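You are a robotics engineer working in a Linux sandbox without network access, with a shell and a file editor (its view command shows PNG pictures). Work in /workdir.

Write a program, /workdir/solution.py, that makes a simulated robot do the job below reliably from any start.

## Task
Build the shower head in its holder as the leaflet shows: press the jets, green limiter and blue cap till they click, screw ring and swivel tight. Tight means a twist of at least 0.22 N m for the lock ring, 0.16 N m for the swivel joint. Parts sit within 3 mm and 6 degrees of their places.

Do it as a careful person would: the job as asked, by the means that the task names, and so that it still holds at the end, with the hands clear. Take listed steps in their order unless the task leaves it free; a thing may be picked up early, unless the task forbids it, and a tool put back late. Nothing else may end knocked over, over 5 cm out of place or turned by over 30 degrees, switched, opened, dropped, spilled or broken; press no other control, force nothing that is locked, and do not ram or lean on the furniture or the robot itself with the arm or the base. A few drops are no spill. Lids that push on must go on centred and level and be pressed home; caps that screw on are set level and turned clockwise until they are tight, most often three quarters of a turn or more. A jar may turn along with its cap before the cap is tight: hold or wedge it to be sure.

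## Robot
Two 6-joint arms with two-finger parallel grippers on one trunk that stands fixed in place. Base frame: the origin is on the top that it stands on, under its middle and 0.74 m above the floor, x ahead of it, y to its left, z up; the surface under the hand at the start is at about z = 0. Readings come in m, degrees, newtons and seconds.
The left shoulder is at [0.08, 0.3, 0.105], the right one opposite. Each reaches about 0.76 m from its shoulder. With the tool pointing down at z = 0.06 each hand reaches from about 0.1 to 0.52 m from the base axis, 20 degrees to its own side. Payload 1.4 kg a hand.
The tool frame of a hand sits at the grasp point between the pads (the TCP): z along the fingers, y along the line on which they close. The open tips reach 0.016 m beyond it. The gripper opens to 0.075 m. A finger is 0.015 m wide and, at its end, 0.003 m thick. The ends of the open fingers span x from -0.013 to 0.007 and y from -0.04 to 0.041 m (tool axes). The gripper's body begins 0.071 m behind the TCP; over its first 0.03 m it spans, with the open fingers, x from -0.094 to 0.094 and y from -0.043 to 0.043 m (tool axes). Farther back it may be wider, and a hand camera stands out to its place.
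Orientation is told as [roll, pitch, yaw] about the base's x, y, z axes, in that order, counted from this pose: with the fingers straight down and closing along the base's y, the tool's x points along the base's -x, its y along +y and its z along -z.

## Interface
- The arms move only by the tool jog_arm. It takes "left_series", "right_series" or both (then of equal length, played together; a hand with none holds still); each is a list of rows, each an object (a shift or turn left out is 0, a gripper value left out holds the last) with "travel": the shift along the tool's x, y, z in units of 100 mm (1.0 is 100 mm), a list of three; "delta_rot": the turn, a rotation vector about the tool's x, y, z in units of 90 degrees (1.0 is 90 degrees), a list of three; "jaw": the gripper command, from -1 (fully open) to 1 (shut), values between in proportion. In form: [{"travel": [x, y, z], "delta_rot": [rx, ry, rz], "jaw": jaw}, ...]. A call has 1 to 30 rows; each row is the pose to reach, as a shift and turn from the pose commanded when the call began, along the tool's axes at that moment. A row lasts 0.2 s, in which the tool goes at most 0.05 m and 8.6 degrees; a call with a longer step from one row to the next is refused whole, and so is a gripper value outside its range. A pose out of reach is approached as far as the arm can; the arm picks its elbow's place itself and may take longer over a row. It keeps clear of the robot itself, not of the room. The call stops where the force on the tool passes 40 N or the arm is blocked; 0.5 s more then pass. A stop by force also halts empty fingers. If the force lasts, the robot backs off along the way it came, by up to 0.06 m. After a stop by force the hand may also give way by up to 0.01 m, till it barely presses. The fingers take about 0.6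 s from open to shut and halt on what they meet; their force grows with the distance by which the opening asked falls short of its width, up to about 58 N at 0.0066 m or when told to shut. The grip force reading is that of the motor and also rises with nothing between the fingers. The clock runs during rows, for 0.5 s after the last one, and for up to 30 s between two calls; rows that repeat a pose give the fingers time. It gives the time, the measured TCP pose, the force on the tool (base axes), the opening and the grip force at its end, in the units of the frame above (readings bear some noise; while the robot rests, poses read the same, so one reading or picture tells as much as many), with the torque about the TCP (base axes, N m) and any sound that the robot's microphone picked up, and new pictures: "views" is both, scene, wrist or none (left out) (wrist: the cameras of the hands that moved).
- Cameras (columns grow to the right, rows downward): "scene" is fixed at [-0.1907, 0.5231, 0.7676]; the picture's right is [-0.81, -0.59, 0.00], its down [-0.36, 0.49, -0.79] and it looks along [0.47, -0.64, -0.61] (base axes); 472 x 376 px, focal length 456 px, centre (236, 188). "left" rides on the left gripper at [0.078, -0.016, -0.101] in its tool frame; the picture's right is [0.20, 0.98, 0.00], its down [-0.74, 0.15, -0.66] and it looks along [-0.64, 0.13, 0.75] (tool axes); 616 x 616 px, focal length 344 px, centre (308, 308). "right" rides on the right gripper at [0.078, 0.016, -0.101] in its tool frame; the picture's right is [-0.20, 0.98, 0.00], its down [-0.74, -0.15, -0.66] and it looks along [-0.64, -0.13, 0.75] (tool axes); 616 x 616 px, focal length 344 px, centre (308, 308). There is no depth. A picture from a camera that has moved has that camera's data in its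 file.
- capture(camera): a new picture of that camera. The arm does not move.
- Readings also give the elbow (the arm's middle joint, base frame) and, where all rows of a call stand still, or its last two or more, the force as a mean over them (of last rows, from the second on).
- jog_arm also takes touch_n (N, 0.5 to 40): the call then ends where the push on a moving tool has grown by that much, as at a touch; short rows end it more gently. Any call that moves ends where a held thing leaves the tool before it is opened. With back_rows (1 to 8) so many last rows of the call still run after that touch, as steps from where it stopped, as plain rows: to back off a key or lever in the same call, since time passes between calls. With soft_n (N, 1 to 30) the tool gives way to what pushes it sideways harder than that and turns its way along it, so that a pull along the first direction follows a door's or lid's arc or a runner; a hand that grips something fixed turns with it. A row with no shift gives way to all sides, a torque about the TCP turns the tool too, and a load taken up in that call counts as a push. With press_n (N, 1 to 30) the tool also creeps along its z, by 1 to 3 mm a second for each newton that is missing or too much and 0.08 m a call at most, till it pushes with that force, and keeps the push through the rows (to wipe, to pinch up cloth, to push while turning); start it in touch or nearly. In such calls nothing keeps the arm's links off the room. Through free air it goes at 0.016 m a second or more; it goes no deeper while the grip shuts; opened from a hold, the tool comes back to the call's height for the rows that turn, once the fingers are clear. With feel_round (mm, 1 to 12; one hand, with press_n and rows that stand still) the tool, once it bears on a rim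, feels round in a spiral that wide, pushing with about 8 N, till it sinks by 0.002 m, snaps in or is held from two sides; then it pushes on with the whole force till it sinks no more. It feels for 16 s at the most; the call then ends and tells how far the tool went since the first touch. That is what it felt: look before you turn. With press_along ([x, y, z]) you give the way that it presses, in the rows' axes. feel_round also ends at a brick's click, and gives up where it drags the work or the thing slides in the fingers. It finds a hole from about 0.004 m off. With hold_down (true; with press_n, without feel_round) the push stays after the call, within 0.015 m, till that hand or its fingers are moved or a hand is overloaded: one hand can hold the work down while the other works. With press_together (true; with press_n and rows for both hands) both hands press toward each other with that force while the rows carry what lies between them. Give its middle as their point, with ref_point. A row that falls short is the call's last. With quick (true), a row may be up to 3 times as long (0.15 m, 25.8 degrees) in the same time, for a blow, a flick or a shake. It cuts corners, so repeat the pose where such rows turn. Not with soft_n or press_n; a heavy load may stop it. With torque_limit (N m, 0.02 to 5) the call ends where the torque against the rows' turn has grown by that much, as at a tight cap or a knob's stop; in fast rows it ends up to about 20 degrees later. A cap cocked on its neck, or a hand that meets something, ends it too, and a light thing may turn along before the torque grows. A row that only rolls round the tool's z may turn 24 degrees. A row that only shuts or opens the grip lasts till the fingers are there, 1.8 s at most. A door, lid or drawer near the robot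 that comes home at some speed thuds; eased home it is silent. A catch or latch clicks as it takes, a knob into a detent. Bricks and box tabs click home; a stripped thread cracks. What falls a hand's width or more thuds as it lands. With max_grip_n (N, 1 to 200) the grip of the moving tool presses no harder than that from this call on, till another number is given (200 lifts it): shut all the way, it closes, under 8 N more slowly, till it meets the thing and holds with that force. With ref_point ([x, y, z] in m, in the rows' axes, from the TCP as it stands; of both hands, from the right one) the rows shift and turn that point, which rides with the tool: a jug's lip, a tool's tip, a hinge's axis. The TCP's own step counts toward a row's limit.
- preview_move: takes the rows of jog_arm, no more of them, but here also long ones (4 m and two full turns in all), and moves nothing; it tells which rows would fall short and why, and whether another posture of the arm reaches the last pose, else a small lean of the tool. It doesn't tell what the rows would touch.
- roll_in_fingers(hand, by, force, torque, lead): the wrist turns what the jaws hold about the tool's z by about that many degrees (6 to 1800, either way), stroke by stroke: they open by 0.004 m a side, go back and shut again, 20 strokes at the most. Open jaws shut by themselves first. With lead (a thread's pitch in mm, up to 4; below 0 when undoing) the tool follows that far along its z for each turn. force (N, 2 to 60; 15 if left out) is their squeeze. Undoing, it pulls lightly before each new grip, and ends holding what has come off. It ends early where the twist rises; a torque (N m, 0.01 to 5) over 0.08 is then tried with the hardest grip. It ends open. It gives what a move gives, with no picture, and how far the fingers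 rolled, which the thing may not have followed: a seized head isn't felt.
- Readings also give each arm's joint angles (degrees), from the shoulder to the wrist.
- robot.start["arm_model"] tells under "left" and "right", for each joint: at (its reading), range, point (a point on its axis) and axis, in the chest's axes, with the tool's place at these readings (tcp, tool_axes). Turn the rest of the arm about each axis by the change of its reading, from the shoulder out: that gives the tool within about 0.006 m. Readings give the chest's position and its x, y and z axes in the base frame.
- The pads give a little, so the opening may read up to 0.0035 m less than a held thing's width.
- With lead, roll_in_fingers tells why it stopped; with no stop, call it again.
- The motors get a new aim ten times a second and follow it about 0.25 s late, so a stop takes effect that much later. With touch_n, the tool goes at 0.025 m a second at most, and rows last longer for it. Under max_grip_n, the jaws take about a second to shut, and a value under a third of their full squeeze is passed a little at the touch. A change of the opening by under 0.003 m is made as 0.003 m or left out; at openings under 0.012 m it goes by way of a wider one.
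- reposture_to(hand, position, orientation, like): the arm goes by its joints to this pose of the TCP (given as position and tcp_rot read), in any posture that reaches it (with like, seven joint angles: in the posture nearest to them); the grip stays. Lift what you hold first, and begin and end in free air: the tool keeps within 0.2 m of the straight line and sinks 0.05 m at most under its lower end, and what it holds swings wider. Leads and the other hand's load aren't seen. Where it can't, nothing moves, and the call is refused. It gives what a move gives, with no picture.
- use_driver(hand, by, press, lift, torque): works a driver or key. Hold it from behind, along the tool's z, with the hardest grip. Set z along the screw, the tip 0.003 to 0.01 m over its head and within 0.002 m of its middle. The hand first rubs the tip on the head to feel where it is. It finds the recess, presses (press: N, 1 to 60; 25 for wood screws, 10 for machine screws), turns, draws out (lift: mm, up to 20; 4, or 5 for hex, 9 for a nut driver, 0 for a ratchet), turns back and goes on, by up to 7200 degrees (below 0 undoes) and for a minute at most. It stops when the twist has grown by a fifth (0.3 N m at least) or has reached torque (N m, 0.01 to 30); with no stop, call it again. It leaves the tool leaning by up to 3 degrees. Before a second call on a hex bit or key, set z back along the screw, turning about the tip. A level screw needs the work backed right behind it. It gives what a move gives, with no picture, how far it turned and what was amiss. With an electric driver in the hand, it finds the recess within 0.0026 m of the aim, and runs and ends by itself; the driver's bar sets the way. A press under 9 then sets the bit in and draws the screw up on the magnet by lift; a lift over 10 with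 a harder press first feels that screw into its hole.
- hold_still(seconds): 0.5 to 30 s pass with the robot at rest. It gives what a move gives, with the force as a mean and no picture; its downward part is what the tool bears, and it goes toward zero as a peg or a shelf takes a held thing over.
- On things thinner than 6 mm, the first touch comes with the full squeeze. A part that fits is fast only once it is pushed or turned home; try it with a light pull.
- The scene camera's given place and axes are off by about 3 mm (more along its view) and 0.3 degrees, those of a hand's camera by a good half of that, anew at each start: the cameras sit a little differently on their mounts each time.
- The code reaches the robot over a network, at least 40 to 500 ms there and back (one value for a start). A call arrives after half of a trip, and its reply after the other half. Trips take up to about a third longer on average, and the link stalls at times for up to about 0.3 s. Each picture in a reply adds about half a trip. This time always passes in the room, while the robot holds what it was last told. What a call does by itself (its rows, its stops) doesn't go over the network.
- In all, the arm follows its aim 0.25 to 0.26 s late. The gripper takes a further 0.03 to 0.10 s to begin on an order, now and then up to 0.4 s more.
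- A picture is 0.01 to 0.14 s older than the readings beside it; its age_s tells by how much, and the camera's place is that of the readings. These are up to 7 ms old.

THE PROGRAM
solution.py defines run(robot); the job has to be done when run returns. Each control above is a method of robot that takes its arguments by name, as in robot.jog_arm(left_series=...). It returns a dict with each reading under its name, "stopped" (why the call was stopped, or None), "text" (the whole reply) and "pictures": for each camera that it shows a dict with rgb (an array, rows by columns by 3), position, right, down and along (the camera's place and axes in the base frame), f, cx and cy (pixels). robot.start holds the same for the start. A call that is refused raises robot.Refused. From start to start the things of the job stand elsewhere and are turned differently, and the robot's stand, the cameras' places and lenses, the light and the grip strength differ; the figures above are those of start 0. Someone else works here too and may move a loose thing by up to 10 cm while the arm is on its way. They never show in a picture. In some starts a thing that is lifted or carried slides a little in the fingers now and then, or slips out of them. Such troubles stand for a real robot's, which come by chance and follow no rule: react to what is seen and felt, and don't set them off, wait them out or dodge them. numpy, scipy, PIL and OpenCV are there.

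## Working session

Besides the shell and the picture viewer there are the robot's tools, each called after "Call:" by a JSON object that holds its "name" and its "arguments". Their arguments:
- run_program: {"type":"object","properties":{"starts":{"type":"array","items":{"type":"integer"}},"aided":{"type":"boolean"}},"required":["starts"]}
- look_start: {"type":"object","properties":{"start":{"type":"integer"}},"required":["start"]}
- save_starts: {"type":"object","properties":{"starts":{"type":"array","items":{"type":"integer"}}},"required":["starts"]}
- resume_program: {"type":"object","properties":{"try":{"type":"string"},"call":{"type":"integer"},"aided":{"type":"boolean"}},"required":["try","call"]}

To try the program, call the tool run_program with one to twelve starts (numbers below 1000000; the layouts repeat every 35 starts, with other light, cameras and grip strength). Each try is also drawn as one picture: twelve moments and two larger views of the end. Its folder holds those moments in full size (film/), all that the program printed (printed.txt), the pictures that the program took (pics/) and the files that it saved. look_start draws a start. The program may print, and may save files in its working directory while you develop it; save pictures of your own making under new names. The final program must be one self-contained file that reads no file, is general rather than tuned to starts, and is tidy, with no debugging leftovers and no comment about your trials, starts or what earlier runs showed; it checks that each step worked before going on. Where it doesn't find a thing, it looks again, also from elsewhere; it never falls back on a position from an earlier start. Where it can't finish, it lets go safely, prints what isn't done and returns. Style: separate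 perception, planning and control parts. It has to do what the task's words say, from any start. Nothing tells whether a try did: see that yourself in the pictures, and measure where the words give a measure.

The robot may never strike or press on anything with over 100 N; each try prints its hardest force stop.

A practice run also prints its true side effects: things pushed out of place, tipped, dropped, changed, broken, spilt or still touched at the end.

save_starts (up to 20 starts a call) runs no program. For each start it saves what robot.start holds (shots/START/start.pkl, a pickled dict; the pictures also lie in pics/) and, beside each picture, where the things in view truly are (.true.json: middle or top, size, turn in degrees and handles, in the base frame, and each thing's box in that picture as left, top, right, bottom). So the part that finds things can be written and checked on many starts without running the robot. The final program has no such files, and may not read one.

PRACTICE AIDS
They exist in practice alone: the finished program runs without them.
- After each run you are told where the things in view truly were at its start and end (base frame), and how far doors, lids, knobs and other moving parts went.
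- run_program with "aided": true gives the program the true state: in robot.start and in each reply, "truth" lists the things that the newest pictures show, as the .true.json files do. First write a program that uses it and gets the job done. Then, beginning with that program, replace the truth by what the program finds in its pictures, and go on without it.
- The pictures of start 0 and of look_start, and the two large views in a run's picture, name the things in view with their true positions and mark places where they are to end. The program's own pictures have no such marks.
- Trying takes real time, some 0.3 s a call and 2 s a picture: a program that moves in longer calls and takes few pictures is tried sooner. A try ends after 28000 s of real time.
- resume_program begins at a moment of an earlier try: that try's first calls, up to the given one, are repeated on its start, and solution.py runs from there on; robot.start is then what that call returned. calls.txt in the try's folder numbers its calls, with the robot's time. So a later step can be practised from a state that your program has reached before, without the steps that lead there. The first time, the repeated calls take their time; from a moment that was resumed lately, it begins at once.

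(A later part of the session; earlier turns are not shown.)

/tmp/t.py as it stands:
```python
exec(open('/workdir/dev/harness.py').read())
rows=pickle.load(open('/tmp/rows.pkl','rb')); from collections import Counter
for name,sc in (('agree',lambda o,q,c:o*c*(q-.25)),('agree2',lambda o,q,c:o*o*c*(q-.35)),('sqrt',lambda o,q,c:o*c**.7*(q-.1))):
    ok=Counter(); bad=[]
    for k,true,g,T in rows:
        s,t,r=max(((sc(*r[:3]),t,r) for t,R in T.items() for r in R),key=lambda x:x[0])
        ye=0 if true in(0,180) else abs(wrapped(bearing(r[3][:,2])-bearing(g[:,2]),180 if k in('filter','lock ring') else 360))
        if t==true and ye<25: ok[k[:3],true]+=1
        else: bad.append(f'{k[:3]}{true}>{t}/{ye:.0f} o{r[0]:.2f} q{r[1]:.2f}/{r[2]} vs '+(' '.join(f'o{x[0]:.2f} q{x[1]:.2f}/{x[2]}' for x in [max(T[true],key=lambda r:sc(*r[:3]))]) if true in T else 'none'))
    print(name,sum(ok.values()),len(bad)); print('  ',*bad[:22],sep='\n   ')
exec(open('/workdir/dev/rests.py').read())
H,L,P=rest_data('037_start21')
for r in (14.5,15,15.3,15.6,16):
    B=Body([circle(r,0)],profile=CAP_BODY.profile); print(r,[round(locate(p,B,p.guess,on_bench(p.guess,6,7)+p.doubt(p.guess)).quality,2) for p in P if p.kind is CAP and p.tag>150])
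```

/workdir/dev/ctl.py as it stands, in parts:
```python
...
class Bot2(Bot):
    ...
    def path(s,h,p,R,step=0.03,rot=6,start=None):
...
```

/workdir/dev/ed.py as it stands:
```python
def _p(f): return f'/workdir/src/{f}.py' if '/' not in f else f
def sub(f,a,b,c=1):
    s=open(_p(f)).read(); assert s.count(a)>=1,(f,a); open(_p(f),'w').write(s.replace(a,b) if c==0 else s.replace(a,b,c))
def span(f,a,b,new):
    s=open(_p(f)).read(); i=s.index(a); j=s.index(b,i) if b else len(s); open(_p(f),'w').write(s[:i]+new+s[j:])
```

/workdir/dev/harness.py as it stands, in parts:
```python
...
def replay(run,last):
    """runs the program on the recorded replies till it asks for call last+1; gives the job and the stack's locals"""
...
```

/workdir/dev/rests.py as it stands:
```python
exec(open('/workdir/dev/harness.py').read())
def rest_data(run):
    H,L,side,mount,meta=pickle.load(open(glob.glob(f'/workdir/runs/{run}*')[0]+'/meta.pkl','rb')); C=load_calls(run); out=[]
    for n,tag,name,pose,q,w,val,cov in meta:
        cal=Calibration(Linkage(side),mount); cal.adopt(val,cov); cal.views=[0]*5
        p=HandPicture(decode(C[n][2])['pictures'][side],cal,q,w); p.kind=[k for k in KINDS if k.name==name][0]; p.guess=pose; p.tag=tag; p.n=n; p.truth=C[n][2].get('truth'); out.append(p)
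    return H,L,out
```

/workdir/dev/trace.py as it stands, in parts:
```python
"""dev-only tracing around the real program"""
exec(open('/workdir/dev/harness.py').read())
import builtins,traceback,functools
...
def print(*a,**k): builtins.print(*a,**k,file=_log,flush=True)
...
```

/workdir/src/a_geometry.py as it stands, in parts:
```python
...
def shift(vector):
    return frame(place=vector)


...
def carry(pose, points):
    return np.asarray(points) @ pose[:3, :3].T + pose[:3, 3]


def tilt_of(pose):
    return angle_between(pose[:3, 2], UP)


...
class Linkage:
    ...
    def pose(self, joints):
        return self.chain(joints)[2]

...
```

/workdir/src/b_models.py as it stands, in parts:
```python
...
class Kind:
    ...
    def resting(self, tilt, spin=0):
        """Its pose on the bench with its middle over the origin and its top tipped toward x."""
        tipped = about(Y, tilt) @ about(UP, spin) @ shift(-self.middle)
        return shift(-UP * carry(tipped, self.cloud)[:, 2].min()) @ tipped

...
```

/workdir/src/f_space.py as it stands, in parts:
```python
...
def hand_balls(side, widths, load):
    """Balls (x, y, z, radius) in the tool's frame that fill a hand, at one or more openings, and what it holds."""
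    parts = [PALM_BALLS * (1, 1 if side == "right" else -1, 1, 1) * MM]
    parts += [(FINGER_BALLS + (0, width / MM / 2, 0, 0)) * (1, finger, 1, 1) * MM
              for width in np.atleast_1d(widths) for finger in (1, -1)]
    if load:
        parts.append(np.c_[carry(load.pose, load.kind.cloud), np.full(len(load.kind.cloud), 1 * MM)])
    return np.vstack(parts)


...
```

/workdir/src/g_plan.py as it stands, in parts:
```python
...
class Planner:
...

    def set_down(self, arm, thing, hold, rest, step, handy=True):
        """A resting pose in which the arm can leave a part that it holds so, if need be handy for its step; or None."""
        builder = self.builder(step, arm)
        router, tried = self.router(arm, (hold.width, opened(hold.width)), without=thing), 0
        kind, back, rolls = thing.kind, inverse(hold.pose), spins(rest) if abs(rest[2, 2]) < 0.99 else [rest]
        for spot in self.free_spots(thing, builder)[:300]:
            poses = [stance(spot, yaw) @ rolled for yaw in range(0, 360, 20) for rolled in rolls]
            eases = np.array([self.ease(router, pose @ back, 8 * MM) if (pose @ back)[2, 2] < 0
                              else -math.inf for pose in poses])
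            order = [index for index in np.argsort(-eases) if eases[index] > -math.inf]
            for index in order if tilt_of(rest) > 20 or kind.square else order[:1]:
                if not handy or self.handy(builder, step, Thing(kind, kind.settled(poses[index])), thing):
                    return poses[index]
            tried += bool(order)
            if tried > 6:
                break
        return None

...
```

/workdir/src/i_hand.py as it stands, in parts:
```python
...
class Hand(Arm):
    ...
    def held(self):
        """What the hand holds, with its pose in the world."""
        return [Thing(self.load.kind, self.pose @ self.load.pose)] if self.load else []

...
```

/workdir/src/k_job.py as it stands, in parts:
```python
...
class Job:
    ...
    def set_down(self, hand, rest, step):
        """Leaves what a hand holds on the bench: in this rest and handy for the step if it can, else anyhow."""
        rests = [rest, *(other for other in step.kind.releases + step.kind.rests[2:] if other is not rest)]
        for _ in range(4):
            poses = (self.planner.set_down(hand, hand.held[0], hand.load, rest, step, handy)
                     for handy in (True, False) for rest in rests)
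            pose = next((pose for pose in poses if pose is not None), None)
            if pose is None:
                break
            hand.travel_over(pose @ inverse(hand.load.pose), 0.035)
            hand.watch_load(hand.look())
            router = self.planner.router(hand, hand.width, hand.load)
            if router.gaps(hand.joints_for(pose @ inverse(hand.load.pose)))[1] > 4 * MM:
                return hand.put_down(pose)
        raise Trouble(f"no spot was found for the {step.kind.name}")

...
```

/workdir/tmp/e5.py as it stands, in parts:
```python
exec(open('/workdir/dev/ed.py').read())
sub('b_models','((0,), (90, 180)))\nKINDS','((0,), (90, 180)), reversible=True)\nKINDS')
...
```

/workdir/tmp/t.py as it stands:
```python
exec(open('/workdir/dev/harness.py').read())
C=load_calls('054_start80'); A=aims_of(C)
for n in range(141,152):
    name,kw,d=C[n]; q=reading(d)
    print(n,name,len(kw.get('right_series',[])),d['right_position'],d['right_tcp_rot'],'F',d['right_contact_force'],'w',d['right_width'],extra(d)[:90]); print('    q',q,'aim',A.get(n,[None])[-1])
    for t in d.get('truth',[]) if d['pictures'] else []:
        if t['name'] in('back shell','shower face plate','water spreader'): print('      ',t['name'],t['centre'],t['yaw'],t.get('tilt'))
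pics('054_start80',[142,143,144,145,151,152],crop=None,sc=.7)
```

View /workdir/tmp/a.png

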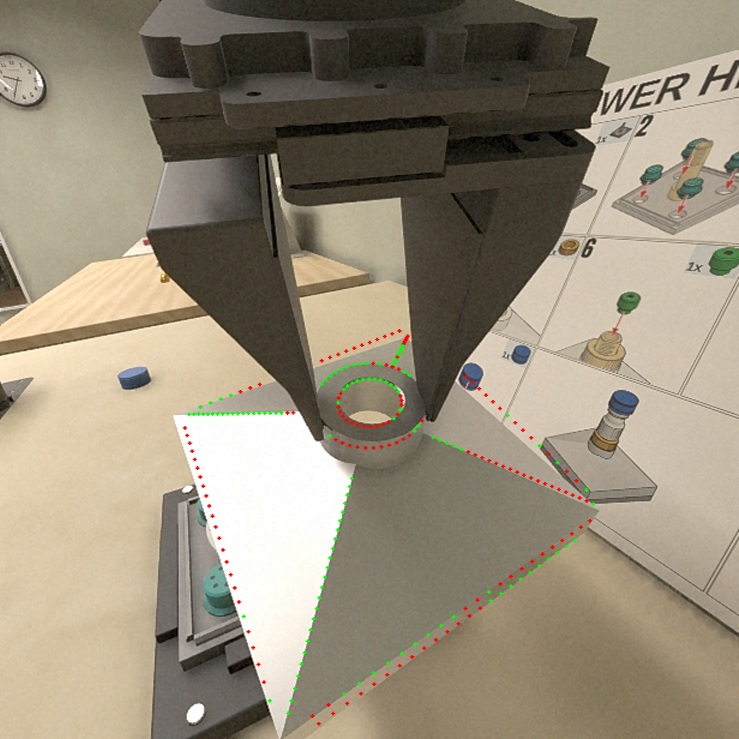

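```bash
cd /workdir; export OMP_NUM_THREADS=1; sed -i 's/    name,kw,d=C\[n\]; q=reading(d)/    name,kw,d=C[n]\n    if name=="capture": continue\n    q=reading(d)/' tmp/t.py; python3 tmp/t.py
```

```text
142 jog_arm 2 [0.3958, -0.3664, 0.0528] [1.2, -8.2, 11.7] F [0.2, 0.2, 2.9] w 0.0343 
    q [-10.44  19.24  97.62  55.99  85.81 -21.97] aim [-10.27  20.03  97.54  55.99  85.85 -21.68]
143 jog_arm 8 [0.3945, -0.366, 0.1] [1.3, -7.5, 11.7] F [-0.5, 0.9, -1.0] w 0.0343 
    q [-10.34  18.16  88.27  67.1   85.99 -21.9 ] aim [-10.27  17.13  87.55  67.45  85.85 -21.68]
       water spreader [0.359, -0.209, 0.041] 62.0 0
       back shell [0.396, -0.368, 0.071] -10.0 1
       shower face plate [0.36, -0.209, 0.053] -91.0 0
144 jog_arm 8 [0.3588, -0.217, 0.1677] [-1.2, -7.9, 21.8] F [0.1, -1.1, -0.8] w 0.0343 
    q [16.51 11.45 81.34 79.23 90.47 -5.24] aim [17.06 11.1  80.28 79.07 88.23 -5.  ]
       water spreader [0.36, -0.178, 0.073] 55.0 42
       back shell [0.361, -0.217, 0.138] 0.0 4
       shower face plate [0.36, -0.17, 0.083] -90.0 42
145 jog_arm 2 [0.3567, -0.2131, 0.1676] [-0.1, -10.2, 21.6] F [1.2, -0.6, 0.8] w 0.0343 
    q [16.61  9.12 84.08 76.63 89.22 -4.91] aim [17.06  8.82 83.93 76.4  87.6  -4.44]
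       water spreader [0.36, -0.176, 0.074] 54.0 44
       back shell [0.36, -0.212, 0.139] 0.0 2
       shower face plate [0.36, -0.168, 0.083] -90.0 44
146 jog_arm 6 [0.3533, -0.2386, 0.144] [-4.4, -11.4, 20.9] F [1.2, -6.4, 10.5] w 0.0343 
    q [14.45  4.67 94.64 68.87 93.1  -6.34] aim [15.73  7.62 96.31 65.07 87.32 -5.46]
147 jog_arm 11 [0.3545, -0.2632, 0.1159] [-11.5, -6.4, 21.3] F [1.9, -10.5, 5.8] w 0.0343 
    q [ 14.03   7.33  98.87  65.99 100.6   -7.35] aim [16.61  8.95 99.61 61.68 88.3  -4.62]
148 jog_arm 11 [0.3547, -0.2169, 0.1676] [0.0, -9.4, 21.4] F [-0.1, -1.5, -0.6] w 0.0343 
    q [16.04  9.22 83.97 77.45 89.13 -5.29] aim [16.6   9.89 83.2  77.12 87.32 -4.63]
149 jog_arm 5 [0.351, -0.2112, 0.2001] [1.3, -8.9, 21.4] F [-2.7, -2.1, -2.8] w 0.0343 
    q [16.56 11.32 73.84 86.07 87.96 -4.78] aim [16.6  11.99 72.66 86.61 87.32 -4.63]
150 jog_arm 21 [0.1023, -0.6008, 0.0991] [1.1, -11.8, -83.6] F [-0.8, 1.2, -0.7] w 0.0 stopped in row 20 (right hand): the held thing left the tool; the commanded pose is now th
    q [-82.62   5.76 103.55  58.88  89.1    0.96] aim [-87.49   5.9  105.75  57.27  89.8    1.7 ]
       water spreader [0.36, -0.21, 0.047] 62.0 4
       back shell [0.156, -0.597, 0.024] -97.0 0
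151 jog_arm 7 [0.1027, -0.6003, 0.1477] [1.1, -11.4, -83.5] F [0.4, 2.3, -1.2] w 0.0 
    q [-82.54   6.03  92.18  70.37  89.09   0.95] aim [-82.62   6.44  91.57  70.76  89.1    0.96]
```

View /workdir/tmp/a.png

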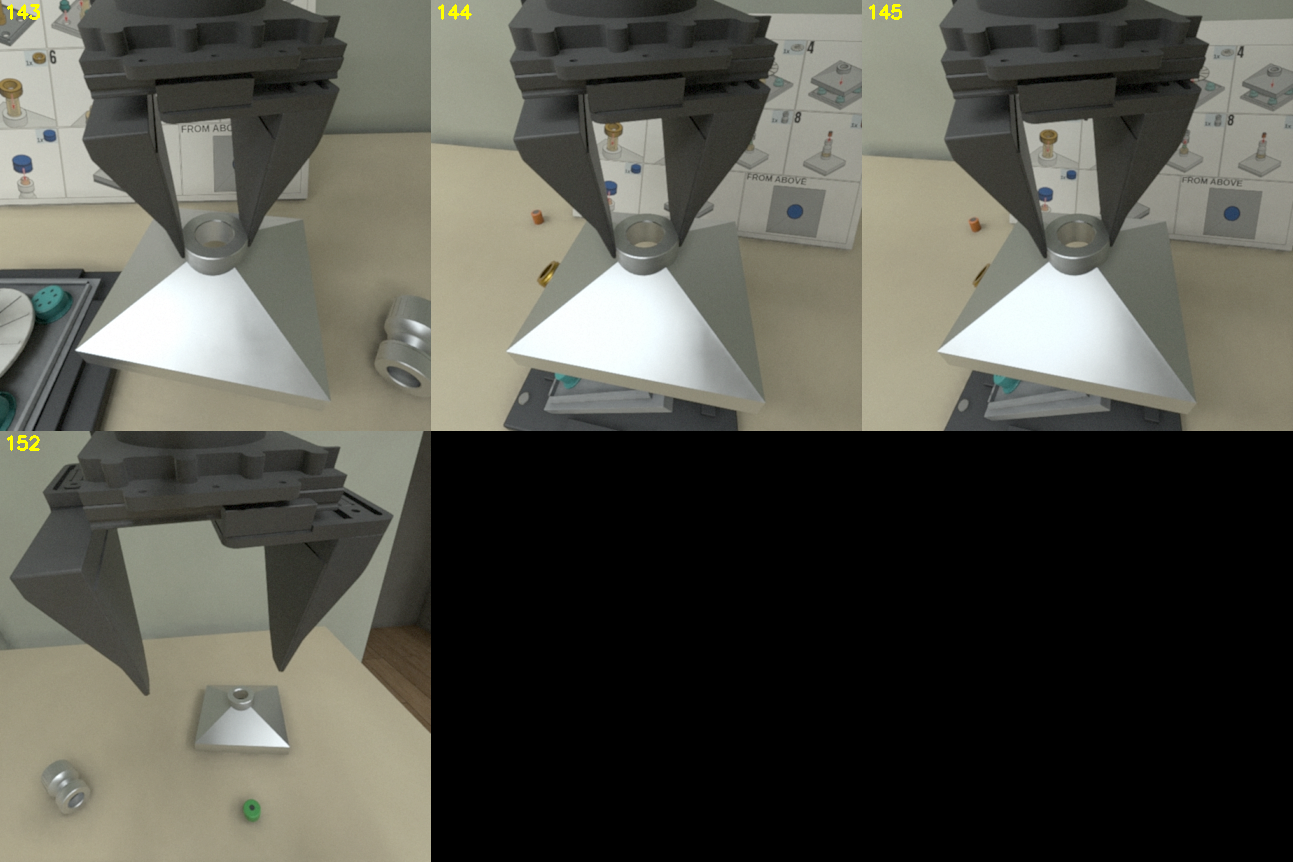

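```bash
cd /workdir; export OMP_NUM_THREADS=1; cat > tmp/t.py <<'E'
exec(open('/workdir/dev/harness.py').read())
t0=time.time(); job,fr=replay('054_start73',143); print(time.time()-t0, list(fr))
hand=fr['set_down']['hand']; step=fr['set_down']['step']; grasp=fr['fetch']['grasp']
print(grasp.hold.pose[:3,3]*1e3,hand.load.pose[:3,3]*1e3, tilt_of(grasp.hold.pose), tilt_of(hand.load.pose), grasp.hold.width, hand.load.width)
for lean in (0,16,20,24):
  for up in (0,.001,.002,.003):
    rest=shift(UP*up)@JET.resting(lean)
    print(lean,up,[job.planner.set_down(hand,hand.held[0],hand.load,rest,step,h) is not None for h in (True,False)])
E
timeout 560 python3 tmp/t.py; tail -n 30 runs/054_start73/log.txt | cut -c1-160 | grep -v "  load"
```

```text
Trying again: the jet slipped out of the fingers.
213.8828432559967 ['replay', 'build', 'carry_out', 'fetch', 'set_down', 'travel_over', 'travel', 'follow', 'send', 'call']
[18.82  0.   19.61] [18.51 -0.23 18.9 ] 108.00000000000001 107.36808735527019 0.022 0.022
0 0 [False, False]
0 0.001 [False, False]
0 0.002 [False, False]
0 0.003 [False, False]
16 0 [False, False]
16 0.001 [True, True]
16 0.002 [True, True]
16 0.003 [True, True]
20 0 [True, True]
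20 0.001 [True, True]
20 0.002 [True, True]
20 0.003 [True, True]
24 0 [True, True]
24 0.001 [True, True]
24 0.002 [True, True]
24 0.003 [True, True]
#184 put_down (-209 83 15) now jet(-200 81 13)35/104 T(-207 73 13)/104
#184 plan jet (-200 81 13) T(-207 73 13)/104 tilt0 104 by right tilt 72 w 22 ease 19.9 relay to 16
#189 close_on (18.9 0.0 19.8) ax(-54.5 -0.0) q0.91/86 w 0.0203
      #192 !! stopped in row 5 (right hand): the held thing left the tool; the commanded pose is now the measured one
Trying again: the jet slipped out of the fingers.
#200 search True jet(-337 168 13)1 [8s]
Trying again: no jet lies where it can be taken.
Trying again: no jet lies where it can be taken.
Trying again: no jet was found.
Trying again: no jet was found.
Trying again: no jet lies where it can be taken.
Trying again: no jet was found.
Trying again: no jet was found.
Trying again: no jet lies where it can be taken.
Trying again: no jet lies where it can be taken.
Trying again: no jet was found.
Trying again: no jet was found.
Trying again: no jet lies where it can be taken.
Trying again: no jet was found.
Trying again: no jet lies where it can be taken.
Trying again: no jet was found.
Trying again: no jet was found.
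Trying again: no jet lies where it can be taken.
Trying again: no jet was found.
Trying again: no jet was found.
Giving up: no jet was found. Not done: jet, spreader, shell, lock ring, limiter, swivel, filter, cap.
cpu 846
```

```bash
cd /workdir; export OMP_NUM_THREADS=1; cat > tmp/e.py <<'E'
exec(open('/workdir/dev/ed.py').read())
sub('f_space','''        parts.append(np.c_[carry(load.pose, load.kind.cloud), np.full(len(load.kind.cloud), 1 * MM)])
''','''        points = carry(load.pose, load.kind.body.edges.points[::2])
        parts.append(np.c_[points, np.full(len(points), 1 * MM)])
''')
sub('k_job','''        rests = [rest, *(other for other in step.kind.releases + step.kind.rests[2:] if other is not rest)]
''','''        rests = [shift(UP * drop * MM) @ rest for drop in (0, 1.5, 3)]
        rests += [other for other in step.kind.releases + step.kind.rests[2:] if other is not rest]
''')
E
python3 tmp/e.py; grep -B9 -A12 "filter doesn't" runs/054_start77/log.txt | cut -c1-330; echo; grep -B4 -A6 "filter isn't" runs/054_start78/log.txt | cut -c1-200;  echo; grep -B8 -A4 "swivel has been" runs/054_start74/log.txt | cut -c1-200
```

```text
#393 in_place swivel True fast True h 0.3 q0.81/188 shown 1.00 T(5 -4 111)/0
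#393 plan filter (128 332 11) T(131 326 11)/0 tilt0 0 by left tilt 20 w 15 ease 42.3 direct
#400 close_on (6.3 0.0 29.9) ax(-19.7 -0.0) q0.90/80 w 0.014
#401   load (5.4 -0.1 29.4) ax(-19.6 0.1) d(-0.9 -0.1 -0.5) 0.1deg q0.84/44 0.87 w 0.014
#402   load (5.5 -0.1 29.4) ax(-19.7 0.1) d(0.0 -0.0 -0.0) 0.1deg q0.86/44 0.86 w 0.014
#402 sight_mark holder q0.82/90 guide q0.70/174 mark (-1.1 -1.2 0.1) plate (0.0 0.1) -0.0
#403   load (5.5 -0.1 29.4) ax(-19.7 0.1) d(-0.0 0.0 0.0) 0.0deg q0.85/44 0.85 w 0.014
#403 line_up yaw -4 stroke 0 ease 20.4
#407 enter (-5.0 -2.7 -0.9) (-3.5 -0.9 -1.5) (-0.2 -2.0 -2.3)
Trying again: the filter doesn't go in.
#410   load (5.4 -0.1 29.4) ax(-19.7 0.1) d(-0.0 -0.0 -0.0) 0.1deg q0.80/44 0.84 w 0.014
#415 put_down (-200 20 0) now fil(-206 19 10)36/0 T(-200 17 11)/0
#415 plan filter (-206 19 10) T(-200 17 11)/0 tilt0 0 by left tilt 20 w 15 ease 43.3 direct
#422 close_on (6.2 -0.0 29.8) ax(-19.3 0.0) q0.87/82 w 0.014
#423   load (5.9 -0.3 29.7) ax(-19.4 0.2) d(-0.3 -0.3 -0.1) 0.2deg q0.86/45 0.86 w 0.014
#424   load (5.9 -0.3 29.7) ax(-19.5 0.4) d(0.0 -0.0 -0.0) 0.2deg q0.85/44 0.85 w 0.014
#424 sight_mark holder q0.95/72 guide q0.68/178 mark (0.3 0.2 0.1) plate (0.0 0.1) -0.0
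#425   load (5.9 -0.3 29.7) ax(-19.5 0.5) d(-0.0 -0.0 0.0) 0.2deg q0.85/44 0.85 w 0.014
#425 line_up yaw -4 stroke 0 ease 20.6
#428 enter (-5.4 -2.7 -0.9) (-1.5 -2.4 -7.7)
#429 lower (-1.1 -2.7 -1.2)
#433 sight_mark holder q0.78/88 guide q0.67/155 mark (-1.4 -1.7 0.0) plate (0.0 0.1) -0.0

#383   turn 90 True (-1.9 -0.0 -0.7) w 0.0289 T (-0.06 0.21 0.23 0.25 0.21 0.28 0.29 0.28 0.29 0.55)
#387 sight_mark holder q0.88/66 guide q0.00/0 mark (-0.0 -0.1 0.0) plate (-0.1 -0.1) -0.1
#387 in_place swivel True fast True h 1.0 q0.83/186 shown 1.00 T(-4 0 111)/0
#387 plan filter (113 -29 10) T(110 -28 11)/0 tilt0 0 by right tilt 20 w 15 ease 43.8 direct
Trying again: the filter isn't where it was seen.
#391 search True fil(134 -74 8)7
#391 plan filter (134 -74 8) T(130 -75 11)/0 tilt0 90 by right tilt 90 w 15 ease 24.0 relay to 90
#392 hover_over REPLAN
#392 plan filter (133 -77 11) T(130 -75 11)/0 tilt0 0 by right tilt 20 w 15 ease 44.0 direct
#398 close_on (6.0 -0.0 29.3) ax(-19.5 0.0) q0.88/83 w 0.0139
#399   load (5.7 0.3 29.5) ax(-19.5 -0.1) d(-0.3 0.3 0.2) 0.1deg q0.91/45 0.90 w 0.0139

#301   load (-38.8 -0.1 41.2) ax(46.4 0.9) d(-0.4 -0.2 -0.2) 0.4deg q0.74/108 0.74 w 0.0293
#305 put_down (10 -190 0) now swi(10 -188 27)37/0 T(10 -182 27)/0
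#305 plan swivel (10 -188 27) T(10 -182 27)/0 tilt0 0 by right tilt 20 w 30 ease 53.5 direct
#311 close_on (16.1 0.0 55.1) ax(-18.8 -0.0) q0.54/195 w 0.0289
      #312 !! stopped in row 5 (right hand): the held thing left the tool; the commanded pose is now the measured one
Trying again: the swivel slipped out of the fingers.
#321 search True swi(35 -227 16)2 [6s]
#321 plan swivel (35 -227 16)  tilt0 92 by right tilt 72 w 30 ease 22.7 relay to 16
Trying again: the swivel has been moved.
#323 search True swi(7 -254 27)35
#323 plan swivel (7 -254 27) T(7 -247 27)/0 tilt0 0 by right tilt 20 w 30 ease 53.5 direct
#329 close_on (15.0 0.0 54.1) ax(-18.9 -0.0) q0.61/194 w 0.0293
#330   load (14.6 -0.1 53.8) ax(-17.9 0.5) d(-0.4 -0.1 -0.2) 1.2deg q0.61/149 0.64 w 0.0293
```

```bash
cd /workdir; export OMP_NUM_THREADS=1; cat > dev/check.py <<'E'
"""dev: summary of runs with signs of unplanned contact, from the aided truth"""
import sys,glob,pickle,re,os,numpy as np
def calls(d):
    f=open(d+'/calls.pkl','rb')
    while True:
        try: yield pickle.load(f)
        except Exception: return
HOME={'water spreader':41,'back shell':44,'lock ring':74,'flow limiter':96,'swivel joint':111,'grit filter':137,'dust cap':142}
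for d in sorted(glob.glob(f'/workdir/runs/{sys.argv[1]}*'),key=lambda s:(s[:18],len(s),s)):
    if not os.path.exists(d+'/calls.pkl'): continue
    plate=None; notes=[]; known=[]; last={}; worst=0; lastjets=[]; fmax=(0,0); hands=[]
    for n,name,kw,r in calls(d):
        for side in('left','right'):
            if side+'_position' in r: hands.append((n,np.array(r[side+'_position']),r[side+'_width']))
            if side+'_contact_force' in r: fmax=max(fmax,(round(float(np.linalg.norm(r[side+'_contact_force']))),n))
        if not r.get('pictures'): continue
        for t in r.get('truth') or []:
            c=np.array(t['centre'])
            if t['name']=='shower face plate':
                plate=c if plate is None else plate
                if (np.abs(c-plate).max()>.0025 or t.get('tilt',0)>1) and not any('PLATE' in x for x in notes): notes.append(f"#{n} PLATE {np.round((c-plate)*1e3)} {t.get('tilt')}")
            elif t['name']=='leaflet':
                if 'leaf' in last and np.abs(last['leaf']-c).max()>.0015: notes.append(f'#{n} LEAFLET {np.round((c-last["leaf"])*1e3)}')
                last['leaf']=c
            elif t['name']=='jet insert':
                if plate is not None and np.abs(c-plate)[:2].max()<.05 and .02<c[2]<.03 and np.linalg.norm((c-plate)[:2])>.04: last[('jet',tuple(np.round((c-plate)[:2]/.034*.7)))]=c[2]
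            else:
                k=t['name']
                if k in last and c[2]<.03 and last[k][1][2]<.03:
                    n0,c0=last[k]; mv=np.linalg.norm(c-c0)
                    gripped=any(m>=n0-8 and w<.039 and np.linalg.norm((p-c0)[:2])<.045 and p[2]<.09 for m,p,w in hands)
                    if mv>.0025 and not gripped: notes.append(f'#{n0}-{n} {k.split()[-1]} moved {mv*1e3:.0f}')
                last[k]=(n,c)
    off=[f'{k}@{last[k][1][2]*1e3:.0f}' for k,z in HOME.items() if k in last and abs(last[k][1][2]*1e3-z)>.6]+[f'jet@{z}' for k,z in last.items() if k[0]=='jet' and z>.0235]
    log=open(d+'/log.txt').read()
    tr=[re.sub(r'^the ','',x) for x in re.findall(r'Trying again: (.*)\.',log)]
    tr=[f'{x}×{tr.count(x)}' if tr.count(x)>1 else x for x in dict.fromkeys(tr)]
    print(os.path.basename(d),'OK' if 'is built' in log else 'FAIL','F%d#%d'%fmax,'last seen off:'*bool(off),*off,'|',*notes,'|','; '.join(tr).replace(' out of the fingers',''),'TRACEBACK'*('Traceback' in log))
E
for r in 041 047 054; do python3 dev/check.py $r; done
```

```text
041_start12 OK F23#283  | | lock ring slipped; limiter has been moved 
041_start20 OK F19#37  | | shell isn't where it was seen 
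041_start22 OK F18#83  | | swivel isn't where it was seen; swivel has been moved 
041_start26 OK F18#40  | |  
041_start27 OK F18#58  | #258-261 joint moved 84 | swivel has been moved 
041_start28 OK F21#107  | | jet has been moved; spreader slipped; filter can't be put in as it is held 
041_start29 OK F19#78  | |  
041_start30 OK F18#78  | | cap doesn't go in 
041_start31 OK F17#270  | |  
041_start32 OK F18#272  | #299-301 joint moved 3 | jet has been moved; swivel slipped 
047_start8 OK F18#77  | |  
047_start11 OK F22#93  | |  
047_start46 OK F17#88  | |  
047_start69 OK F20#139  | |  
054_start70 OK F19#78  | |  
054_start71 OK F18#55  | | swivel slipped 
054_start72 OK F20#116  | |  
054_start73 FAIL F18#38 last seen off: water spreader@7 back shell@24 lock ring@6 flow limiter@8 swivel joint@16 grit filter@11 dust cap@9 | | jet slipped×2; no jet lies where it can be taken×8; no jet was found×11 
054_start74 OK F17#287  | #321-322 joint moved 66 | lock ring slipped×2; swivel slipped; swivel has been moved 
054_start75 OK F18#35  | |  
054_start76 OK F18#294  | |  
054_start77 OK F18#40  | | filter doesn't go in 
054_start78 OK F19#36  | | filter isn't where it was seen 
054_start79 OK F20#253  | | swivel slipped×2 
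054_start80 FAIL F17#62 last seen off: water spreader@47 back shell@24 lock ring@6 flow limiter@8 swivel joint@16 grit filter@11 dust cap@9 jet@0.029 jet@0.026 jet@0.029 jet@0.029 | #144 PLATE [ 0. 38. 30.] 42 | jet has been moved; shell doesn't go in×5; shell slipped×3; shell sticks on its way down×12 
054_start81 OK F21#91  | |  
```

Call:
{"name": "run_program", "arguments": {"starts": [80,73,82,83,84,85,86,87,88,89,90,91], "aided": true}}

```text
start 80: the program ran to its end; ended at 1088 s after 448 calls; force stops 0; side effects: none; picture: runs/055_start80/film.png
truly, at the start (base frame, m): water spreader middle [0.465, 0.154, 0.007], turned -179.0 degrees; back shell middle [0.398, -0.368, 0.024], turned -6.0 degrees; jet insert middle [0.398, 0.002, 0.01], turned -121.0 degrees; jet insert middle [0.21, -0.106, 0.01], turned 97.0 degrees; jet insert middle [0.491, -0.146, 0.01], turned 71.0 degrees; jet insert middle [0.206, -0.19, 0.01], turned 86.0 degrees; lock ring middle [0.218, -0.339, 0.006], turned 159.0 degrees; swivel joint middle [0.37, -0.499, 0.016], turned 140.0 degrees; dust cap middle [0.231, 0.075, 0.009], turned 110.0 degrees; shower face plate middle [0.36, -0.208, 0.053], turned -90.0 degrees; leaflet middle [0.644, -0.271, 0.133], turned -90.0 degrees
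truly, at the end (base frame, m): water spreader middle [0.36, -0.209, 0.041], turned 66.0 degrees; back shell middle [0.36, -0.209, 0.044], turned -1.0 degrees; jet insert middle [0.394, -0.175, 0.023], turned 70.0 degrees; lock ring middle [0.36, -0.208, 0.074], turned -92.0 degrees; swivel joint middle [0.36, -0.208, 0.111], turned -44.0 degrees; dust cap middle [0.36, -0.208, 0.142], turned 64.0 degrees

start 73: the program ran to its end; ended at 1011 s after 434 calls; force stops 0; side effects: none; picture: runs/055_start73/film.png
truly, at the start (base frame, m): water spreader middle [0.411, 0.146, 0.007], turned -79.0 degrees; back shell middle [0.41, -0.331, 0.024], turned -108.0 degrees; grit filter middle [0.478, -0.132, 0.011], turned -86.0 degrees; jet insert middle [0.355, 0.258, 0.01], turned -164.0 degrees; jet insert middle [0.213, 0.064, 0.01], turned -4.0 degrees; jet insert middle [0.22, 0.169, 0.01], turned -46.0 degrees; jet insert middle [0.268, 0.045, 0.01], turned -104.0 degrees; lock ring middle [0.154, -0.348, 0.006], turned 66.0 degrees; flow limiter middle [0.24, -0.136, 0.008], turned 118.0 degrees; swivel joint middle [0.379, -0.467, 0.016], turned 53.0 degrees; dust cap middle [0.35, 0.049, 0.009], turned -33.0 degrees; shower face plate middle [0.36, -0.108, 0.053], turned -90.0 degrees; leaflet middle [0.64, -0.061, 0.133], turned -85.0 degrees
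truly, at the end (base frame, m): water spreader middle [0.36, -0.109, 0.041], turned 169.0 degrees; back shell middle [0.36, -0.108, 0.044], turned -91.0 degrees; grit filter middle [0.36, -0.108, 0.137], turned -80.0 degrees; jet insert middle [0.393, -0.143, 0.023], turned 45.0 degrees; jet insert middle [0.394, -0.075, 0.023], turned -47.0 degrees; jet insert middle [0.326, -0.074, 0.023], turned -78.0 degrees; lock ring middle [0.36, -0.108, 0.074], turned -86.0 degrees; flow limiter middle [0.36, -0.108, 0.096], turned 100.0 degrees; swivel joint middle [0.36, -0.108, 0.111], turned -98.0 degrees; dust cap middle [0.36, -0.108, 0.142], turned -51.0 degrees

start 82: the program ran to its end; ended at 1035 s after 431 calls; force stops 0; side effects: none; picture: runs/055_start82/film.png
truly, at the start (base frame, m): water spreader middle [0.34, 0.061, 0.007], turned -85.0 degrees; back shell middle [0.436, -0.424, 0.024], turned -92.0 degrees; grit filter middle [0.297, -0.032, 0.011], turned 97.0 degrees; jet insert middle [0.159, -0.078, 0.01], turned 38.0 degrees; jet insert middle [0.254, -0.111, 0.01], turned 62.0 degrees; jet insert middle [0.491, -0.234, 0.01], turned 117.0 degrees; jet insert middle [0.304, 0.174, 0.01], turned 69.0 degrees; lock ring middle [0.211, -0.418, 0.006], turned -14.0 degrees; flow limiter middle [0.483, -0.165, 0.008], turned -18.0 degrees; swivel joint middle [0.193, -0.199, 0.016], turned 51.0 degrees; dust cap middle [0.478, -0.059, 0.009], turned 56.0 degrees; shower face plate middle [0.36, -0.208, 0.053], turned -90.0 degrees; leaflet middle [0.644, -0.104, 0.133], turned -92.0 degrees
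truly, at the end (base frame, m): water spreader middle [0.36, -0.209, 0.041], turned -115.0 degrees; back shell middle [0.36, -0.208, 0.044], turned -91.0 degrees; grit filter middle [0.36, -0.209, 0.137], turned 63.0 degrees; jet insert middle [0.394, -0.175, 0.023], turned -3.0 degrees; jet insert middle [0.394, -0.243, 0.023], turned -49.0 degrees; lock ring middle [0.36, -0.208, 0.074], turned 90.0 degrees; flow limiter middle [0.36, -0.208, 0.096], turned -9.0 degrees; swivel joint middle [0.36, -0.208, 0.111], turned -84.0 degrees; dust cap middle [0.36, -0.208, 0.142], turned 52.0 degrees

start 83: the program ran to its end; ended at 967 s after 415 calls; force stops 0; side effects: none; picture: runs/055_start83/film.png
truly, at the start (base frame, m): water spreader middle [0.479, 0.082, 0.007], turned 137.0 degrees; back shell middle [0.367, -0.385, 0.024], turned 101.0 degrees; grit filter middle [0.43, -0.189, 0.011], turned -114.0 degrees; jet insert middle [0.308, 0.078, 0.01], turned -138.0 degrees; jet insert middle [0.128, -0.123, 0.01], turned -173.0 degrees; jet insert middle [0.372, -0.076, 0.01], turned -57.0 degrees; jet insert middle [0.163, -0.183, 0.01], turned 99.0 degrees; lock ring middle [0.21, -0.355, 0.006], turned -170.0 degrees; flow limiter middle [0.211, -0.53, 0.008], turned 19.0 degrees; swivel joint middle [0.16, -0.256, 0.016], turned -59.0 degrees; dust cap middle [0.225, 0.168, 0.009], turned 93.0 degrees; shower face plate middle [0.31, -0.208, 0.053], turned -90.0 degrees; leaflet middle [0.578, -0.211, 0.133], turned -87.0 degrees
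truly, at the end (base frame, m): water spreader middle [0.31, -0.209, 0.041], turned 38.0 degrees; back shell middle [0.31, -0.209, 0.044], turned 179.0 degrees; grit filter middle [0.31, -0.209, 0.137], turned -84.0 degrees; jet insert middle [0.275, -0.242, 0.023], turned 174.0 degrees; jet insert middle [0.276, -0.174, 0.023], turned 156.0 degrees; lock ring middle [0.31, -0.208, 0.074], turned -67.0 degrees; dust cap middle [0.31, -0.208, 0.142], turned 39.0 degrees

start 84: the program ran to its end; ended at 1964 s after 717 calls; force stops 0; side effects: none; picture: runs/055_start84/film.png
truly, at the start (base frame, m): water spreader middle [0.263, 0.267, 0.007], turned 51.0 degrees; back shell middle [0.54, -0.142, 0.024], turned 143.0 degrees; grit filter middle [0.314, 0.136, 0.011], turned 82.0 degrees; jet insert middle [0.196, 0.119, 0.01], turned -179.0 degrees; jet insert middle [0.164, 0.183, 0.01], turned 12.0 degrees; jet insert middle [0.192, -0.065, 0.01], turned -174.0 degrees; jet insert middle [0.119, -0.127, 0.01], turned 168.0 degrees; lock ring middle [0.318, -0.212, 0.006], turned -160.0 degrees; flow limiter middle [0.384, -0.222, 0.008], turned 26.0 degrees; swivel joint middle [0.636, -0.317, 0.016], turned -160.0 degrees; dust cap middle [0.036, 0.12, 0.009], turned -18.0 degrees; shower face plate middle [0.367, -0.07, 0.053], turned -45.0 degrees; leaflet middle [0.549, 0.113, 0.133], turned -45.0 degrees
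truly, at the end (base frame, m): back shell middle [0.366, -0.07, 0.044], turned 134.0 degrees; lock ring middle [0.367, -0.07, 0.074], turned -103.0 degrees; swivel joint middle [0.367, -0.07, 0.111], turned 77.0 degrees; dust cap middle [0.367, -0.07, 0.142], turned -91.0 degrees

start 85: the program ran to its end; ended at 1002 s after 409 calls; force stops 0; side effects: none; picture: runs/055_start85/film.png
truly, at the start (base frame, m): water spreader middle [0.467, 0.104, 0.007], turned 142.0 degrees; back shell middle [0.34, -0.569, 0.024], turned 122.0 degrees; grit filter middle [0.233, -0.099, 0.011], turned -167.0 degrees; jet insert middle [0.468, -0.119, 0.01], turned 148.0 degrees; jet insert middle [0.276, 0.103, 0.01], turned -8.0 degrees; jet insert middle [0.339, 0.115, 0.01], turned 111.0 degrees; jet insert middle [0.249, -0.291, 0.01], turned 28.0 degrees; lock ring middle [0.493, -0.292, 0.006], turned -66.0 degrees; flow limiter middle [0.503, -0.201, 0.008], turned -34.0 degrees; swivel joint middle [0.187, -0.42, 0.016], turned -94.0 degrees; dust cap middle [0.163, 0.082, 0.009], turned -111.0 degrees; shower face plate middle [0.36, -0.208, 0.053], turned -90.0 degrees; leaflet middle [0.651, -0.271, 0.133], turned -91.0 degrees
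truly, at the end (base frame, m): water spreader middle [0.36, -0.209, 0.041], turned 96.0 degrees; back shell middle [0.36, -0.208, 0.044], turned 179.0 degrees; grit filter middle [0.36, -0.209, 0.137], turned 165.0 degrees; jet insert middle [0.327, -0.174, 0.023], turned -118.0 degrees; jet insert middle [0.326, -0.242, 0.023], turned -61.0 degrees; jet insert middle [0.394, -0.243, 0.023], turned 170.0 degrees; lock ring middle [0.36, -0.209, 0.074], turned 0.0 degrees; flow limiter middle [0.36, -0.209, 0.096], turned -26.0 degrees; swivel joint middle [0.36, -0.209, 0.111], turned -112.0 degrees; dust cap middle [0.36, -0.209, 0.142], turned -163.0 degrees

start 86: the program ran to its end; ended at 1098 s after 485 calls; force stops 0; side effects: none; picture: runs/055_start86/film.png
truly, at the start (base frame, m): water spreader middle [0.464, 0.314, 0.007], turned -115.0 degrees; back shell middle [0.318, -0.2, 0.024], turned 92.0 degrees; grit filter middle [0.423, 0.143, 0.011], turned 18.0 degrees; jet insert middle [0.411, 0.185, 0.01], turned -163.0 degrees; jet insert middle [0.314, 0.137, 0.01], turned 78.0 degrees; jet insert middle [0.356, 0.296, 0.01], turned 78.0 degrees; jet insert middle [0.195, -0.041, 0.01], turned 50.0 degrees; lock ring middle [0.175, 0.101, 0.006], turned -156.0 degrees; flow limiter middle [0.22, -0.202, 0.008], turned 33.0 degrees; swivel joint middle [0.47, -0.13, 0.016], turned 89.0 degrees; dust cap middle [0.247, 0.249, 0.009], turned -109.0 degrees; shower face plate middle [0.36, -0.008, 0.053], turned -90.0 degrees; leaflet middle [0.627, 0.015, 0.133], turned -89.0 degrees
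truly, at the end (base frame, m): back shell middle [0.359, -0.008, 0.044], turned 89.0 degrees; lock ring middle [0.36, -0.008, 0.074], turned -142.0 degrees; swivel joint middle [0.36, -0.008, 0.111], turned 94.0 degrees; dust cap middle [0.36, -0.008, 0.142], turned -162.0 degrees

start 87: the program ran to its end; ended at 1037 s after 440 calls; force stops 0; side effects: none; picture: runs/055_start87/film.png
truly, at the start (base frame, m): water spreader middle [0.326, 0.069, 0.007], turned 73.0 degrees; back shell middle [0.392, -0.366, 0.024], turned -60.0 degrees; grit filter middle [0.44, 0.179, 0.011], turned 157.0 degrees; jet insert middle [0.487, -0.086, 0.01], turned -15.0 degrees; jet insert middle [0.332, 0.266, 0.01], turned 42.0 degrees; jet insert middle [0.492, -0.187, 0.01], turned -29.0 degrees; jet insert middle [0.184, -0.055, 0.01], turned 36.0 degrees; lock ring middle [0.219, -0.189, 0.006], turned -138.0 degrees; flow limiter middle [0.266, -0.308, 0.008], turned 17.0 degrees; swivel joint middle [0.354, -0.222, 0.016], turned 160.0 degrees; dust cap middle [0.456, 0.039, 0.009], turned -95.0 degrees; shower face plate middle [0.36, -0.108, 0.053], turned -90.0 degrees; leaflet middle [0.638, -0.088, 0.133], turned -92.0 degrees
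truly, at the end (base frame, m): back shell middle [0.36, -0.109, 0.044], turned -1.0 degrees; grit filter middle [0.36, -0.108, 0.137], turned 120.0 degrees; lock ring middle [0.36, -0.108, 0.074], turned -147.0 degrees; swivel joint middle [0.36, -0.108, 0.111], turned 17.0 degrees; dust cap middle [0.36, -0.108, 0.142], turned -113.0 degrees

start 88: the program ran to its end; ended at 1011 s after 415 calls; force stops 0; side effects: none; picture: runs/055_start88/film.png
truly, at the start (base frame, m): water spreader middle [0.291, 0.082, 0.007], turned -106.0 degrees; back shell middle [0.327, -0.649, 0.024], turned -5.0 degrees; grit filter middle [0.252, -0.099, 0.011], turned -1.0 degrees; jet insert middle [0.472, -0.317, 0.01], turned 177.0 degrees; jet insert middle [0.34, -0.027, 0.01], turned 34.0 degrees; jet insert middle [0.432, -0.168, 0.01], turned -76.0 degrees; jet insert middle [0.411, -0.001, 0.01], turned 146.0 degrees; lock ring middle [0.234, -0.419, 0.006], turned -162.0 degrees; flow limiter middle [0.179, -0.552, 0.008], turned -127.0 degrees; swivel joint middle [0.154, -0.356, 0.016], turned -60.0 degrees; dust cap middle [0.236, -0.169, 0.009], turned 133.0 degrees; shower face plate middle [0.36, -0.308, 0.053], turned -90.0 degrees; leaflet middle [0.615, -0.281, 0.133], turned -92.0 degrees
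truly, at the end (base frame, m): water spreader middle [0.359, -0.309, 0.041], turned -169.0 degrees; back shell middle [0.36, -0.308, 0.044], turned 89.0 degrees; grit filter middle [0.359, -0.308, 0.137], turned -50.0 degrees; jet insert middle [0.394, -0.275, 0.023], turned 15.0 degrees; jet insert middle [0.327, -0.274, 0.023], turned -2.0 degrees; jet insert middle [0.393, -0.343, 0.023], turned -22.0 degrees; lock ring middle [0.36, -0.308, 0.074], turned -79.0 degrees; swivel joint middle [0.36, -0.308, 0.111], turned -132.0 degrees; dust cap middle [0.36, -0.308, 0.142], turned 97.0 degrees

start 89: the program ran to its end; ended at 1121 s after 500 calls; force stops 0; side effects: none; picture: runs/055_start89/film.png
truly, at the start (base frame, m): water spreader middle [0.17, 0.015, 0.007], turned -28.0 degrees; back shell middle [0.336, -0.215, 0.024], turned -80.0 degrees; grit filter middle [0.493, 0.212, 0.011], turned -70.0 degrees; jet insert middle [0.444, 0.272, 0.01], turned -53.0 degrees; jet insert middle [0.458, 0.059, 0.01], turned -143.0 degrees; jet insert middle [0.389, 0.192, 0.01], turned 111.0 degrees; jet insert middle [0.305, 0.243, 0.01], turned -156.0 degrees; lock ring middle [0.272, -0.375, 0.006], turned -96.0 degrees; flow limiter middle [0.192, -0.156, 0.008], turned 108.0 degrees; swivel joint middle [0.466, -0.057, 0.016], turned -112.0 degrees; dust cap middle [0.205, 0.143, 0.009], turned -39.0 degrees; shower face plate middle [0.36, -0.008, 0.053], turned -90.0 degrees; leaflet middle [0.612, -0.035, 0.133], turned -88.0 degrees
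truly, at the end (base frame, m): back shell middle [0.359, -0.009, 0.044], turned -91.0 degrees; lock ring middle [0.36, -0.008, 0.074], turned 18.0 degrees; swivel joint middle [0.36, -0.008, 0.111], turned -85.0 degrees; dust cap middle [0.36, -0.008, 0.142], turned -7.0 degrees

start 90: the program ran to its end; ended at 1181 s after 495 calls; force stops 0; side effects: none; picture: runs/055_start90/film.png
truly, at the start (base frame, m): water spreader middle [0.339, -0.09, 0.007], turned -86.0 degrees; back shell middle [0.358, -0.673, 0.024], turned -84.0 degrees; grit filter middle [0.355, -0.205, 0.011], turned -66.0 degrees; jet insert middle [0.158, -0.277, 0.01], turned -52.0 degrees; jet insert middle [0.133, -0.077, 0.01], turned -60.0 degrees; jet insert middle [0.378, -0.301, 0.01], turned 32.0 degrees; jet insert middle [0.319, 0.053, 0.01], turned 41.0 degrees; lock ring middle [0.304, -0.197, 0.006], turned 179.0 degrees; flow limiter middle [0.302, -0.523, 0.008], turned -94.0 degrees; swivel joint middle [0.121, -0.432, 0.016], turned 135.0 degrees; dust cap middle [0.133, -0.141, 0.009], turned 160.0 degrees; leaflet middle [0.524, -0.36, 0.133], turned -91.0 degrees; shower face plate middle [0.26, -0.308, 0.053], turned -90.0 degrees
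truly, at the end (base frame, m): water spreader middle [0.26, -0.309, 0.041], turned -135.0 degrees; back shell middle [0.26, -0.308, 0.044], turned -91.0 degrees; jet insert middle [0.293, -0.343, 0.023], turned -107.0 degrees; jet insert middle [0.226, -0.274, 0.023], turned 129.0 degrees; lock ring middle [0.26, -0.308, 0.074], turned 116.0 degrees; swivel joint middle [0.26, -0.308, 0.111], turned -83.0 degrees; dust cap middle [0.26, -0.308, 0.142], turned 122.0 degrees

start 91: the program ran to its end; ended at 939 s after 402 calls; force stops 0; side effects: none; picture: runs/055_start91/film.png
truly, at the start (base frame, m): water spreader middle [0.443, 0.031, 0.007], turned 99.0 degrees; back shell middle [0.316, -0.639, 0.024], turned 87.0 degrees; grit filter middle [0.266, 0.013, 0.011], turned 127.0 degrees; jet insert middle [0.199, -0.062, 0.01], turned 35.0 degrees; jet insert middle [0.23, -0.165, 0.01], turned -108.0 degrees; jet insert middle [0.185, -0.349, 0.01], turned 158.0 degrees; jet insert middle [0.172, 0.066, 0.01], turned -114.0 degrees; lock ring middle [0.273, -0.485, 0.006], turned -152.0 degrees; flow limiter middle [0.44, -0.38, 0.008], turned 94.0 degrees; swivel joint middle [0.45, -0.229, 0.016], turned 85.0 degrees; dust cap middle [0.313, -0.151, 0.009], turned 136.0 degrees; shower face plate middle [0.31, -0.308, 0.053], turned -90.0 degrees; leaflet middle [0.596, -0.297, 0.133], turned -89.0 degrees
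truly, at the end (base frame, m): water spreader middle [0.31, -0.308, 0.041], turned 62.0 degrees; back shell middle [0.31, -0.308, 0.044], turned 179.0 degrees; grit filter middle [0.309, -0.308, 0.137], turned 65.0 degrees; jet insert middle [0.275, -0.342, 0.023], turned -118.0 degrees; jet insert middle [0.344, -0.275, 0.023], turned -136.0 degrees; jet insert middle [0.343, -0.343, 0.023], turned 161.0 degrees; lock ring middle [0.31, -0.308, 0.074], turned -68.0 degrees; flow limiter middle [0.31, -0.308, 0.096], turned 104.0 degrees; swivel joint middle [0.31, -0.308, 0.111], turned -122.0 degrees; dust cap middle [0.31, -0.308, 0.142], turned 99.0 degrees
```

```bash
cd /workdir; python3 dev/check.py 055
```

```text
055_start73 OK F19#38  | |  
055_start80 OK F20#77  | | filter can't be put in as it is held 
055_start82 OK F19#84  | | swivel isn't where it was seen 
055_start83 OK F19#267  | | jet has been moved 
055_start84 OK F16#84  | | jet slipped×2; jet isn't where it was seen; jet wasn't gripped as planned×5; jet couldn't be brought to hand; jet doesn't go in; swivel slipped; filter can't be put in as it is held 
055_start85 OK F20#83  | | jet has been moved 
055_start86 OK F17#264  | | swivel slipped 
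055_start87 OK F18#74  | |  
055_start88 OK F19#38  | | shell isn't where it was seen 
055_start89 OK F19#69  | #297-299 joint moved 7 | jet isn't where it was seen; swivel slipped 
055_start90 OK F18#78  | | jet slipped×2; shell isn't where it was seen; swivel isn't where it was seen 
055_start91 OK F18#59  | |  
```

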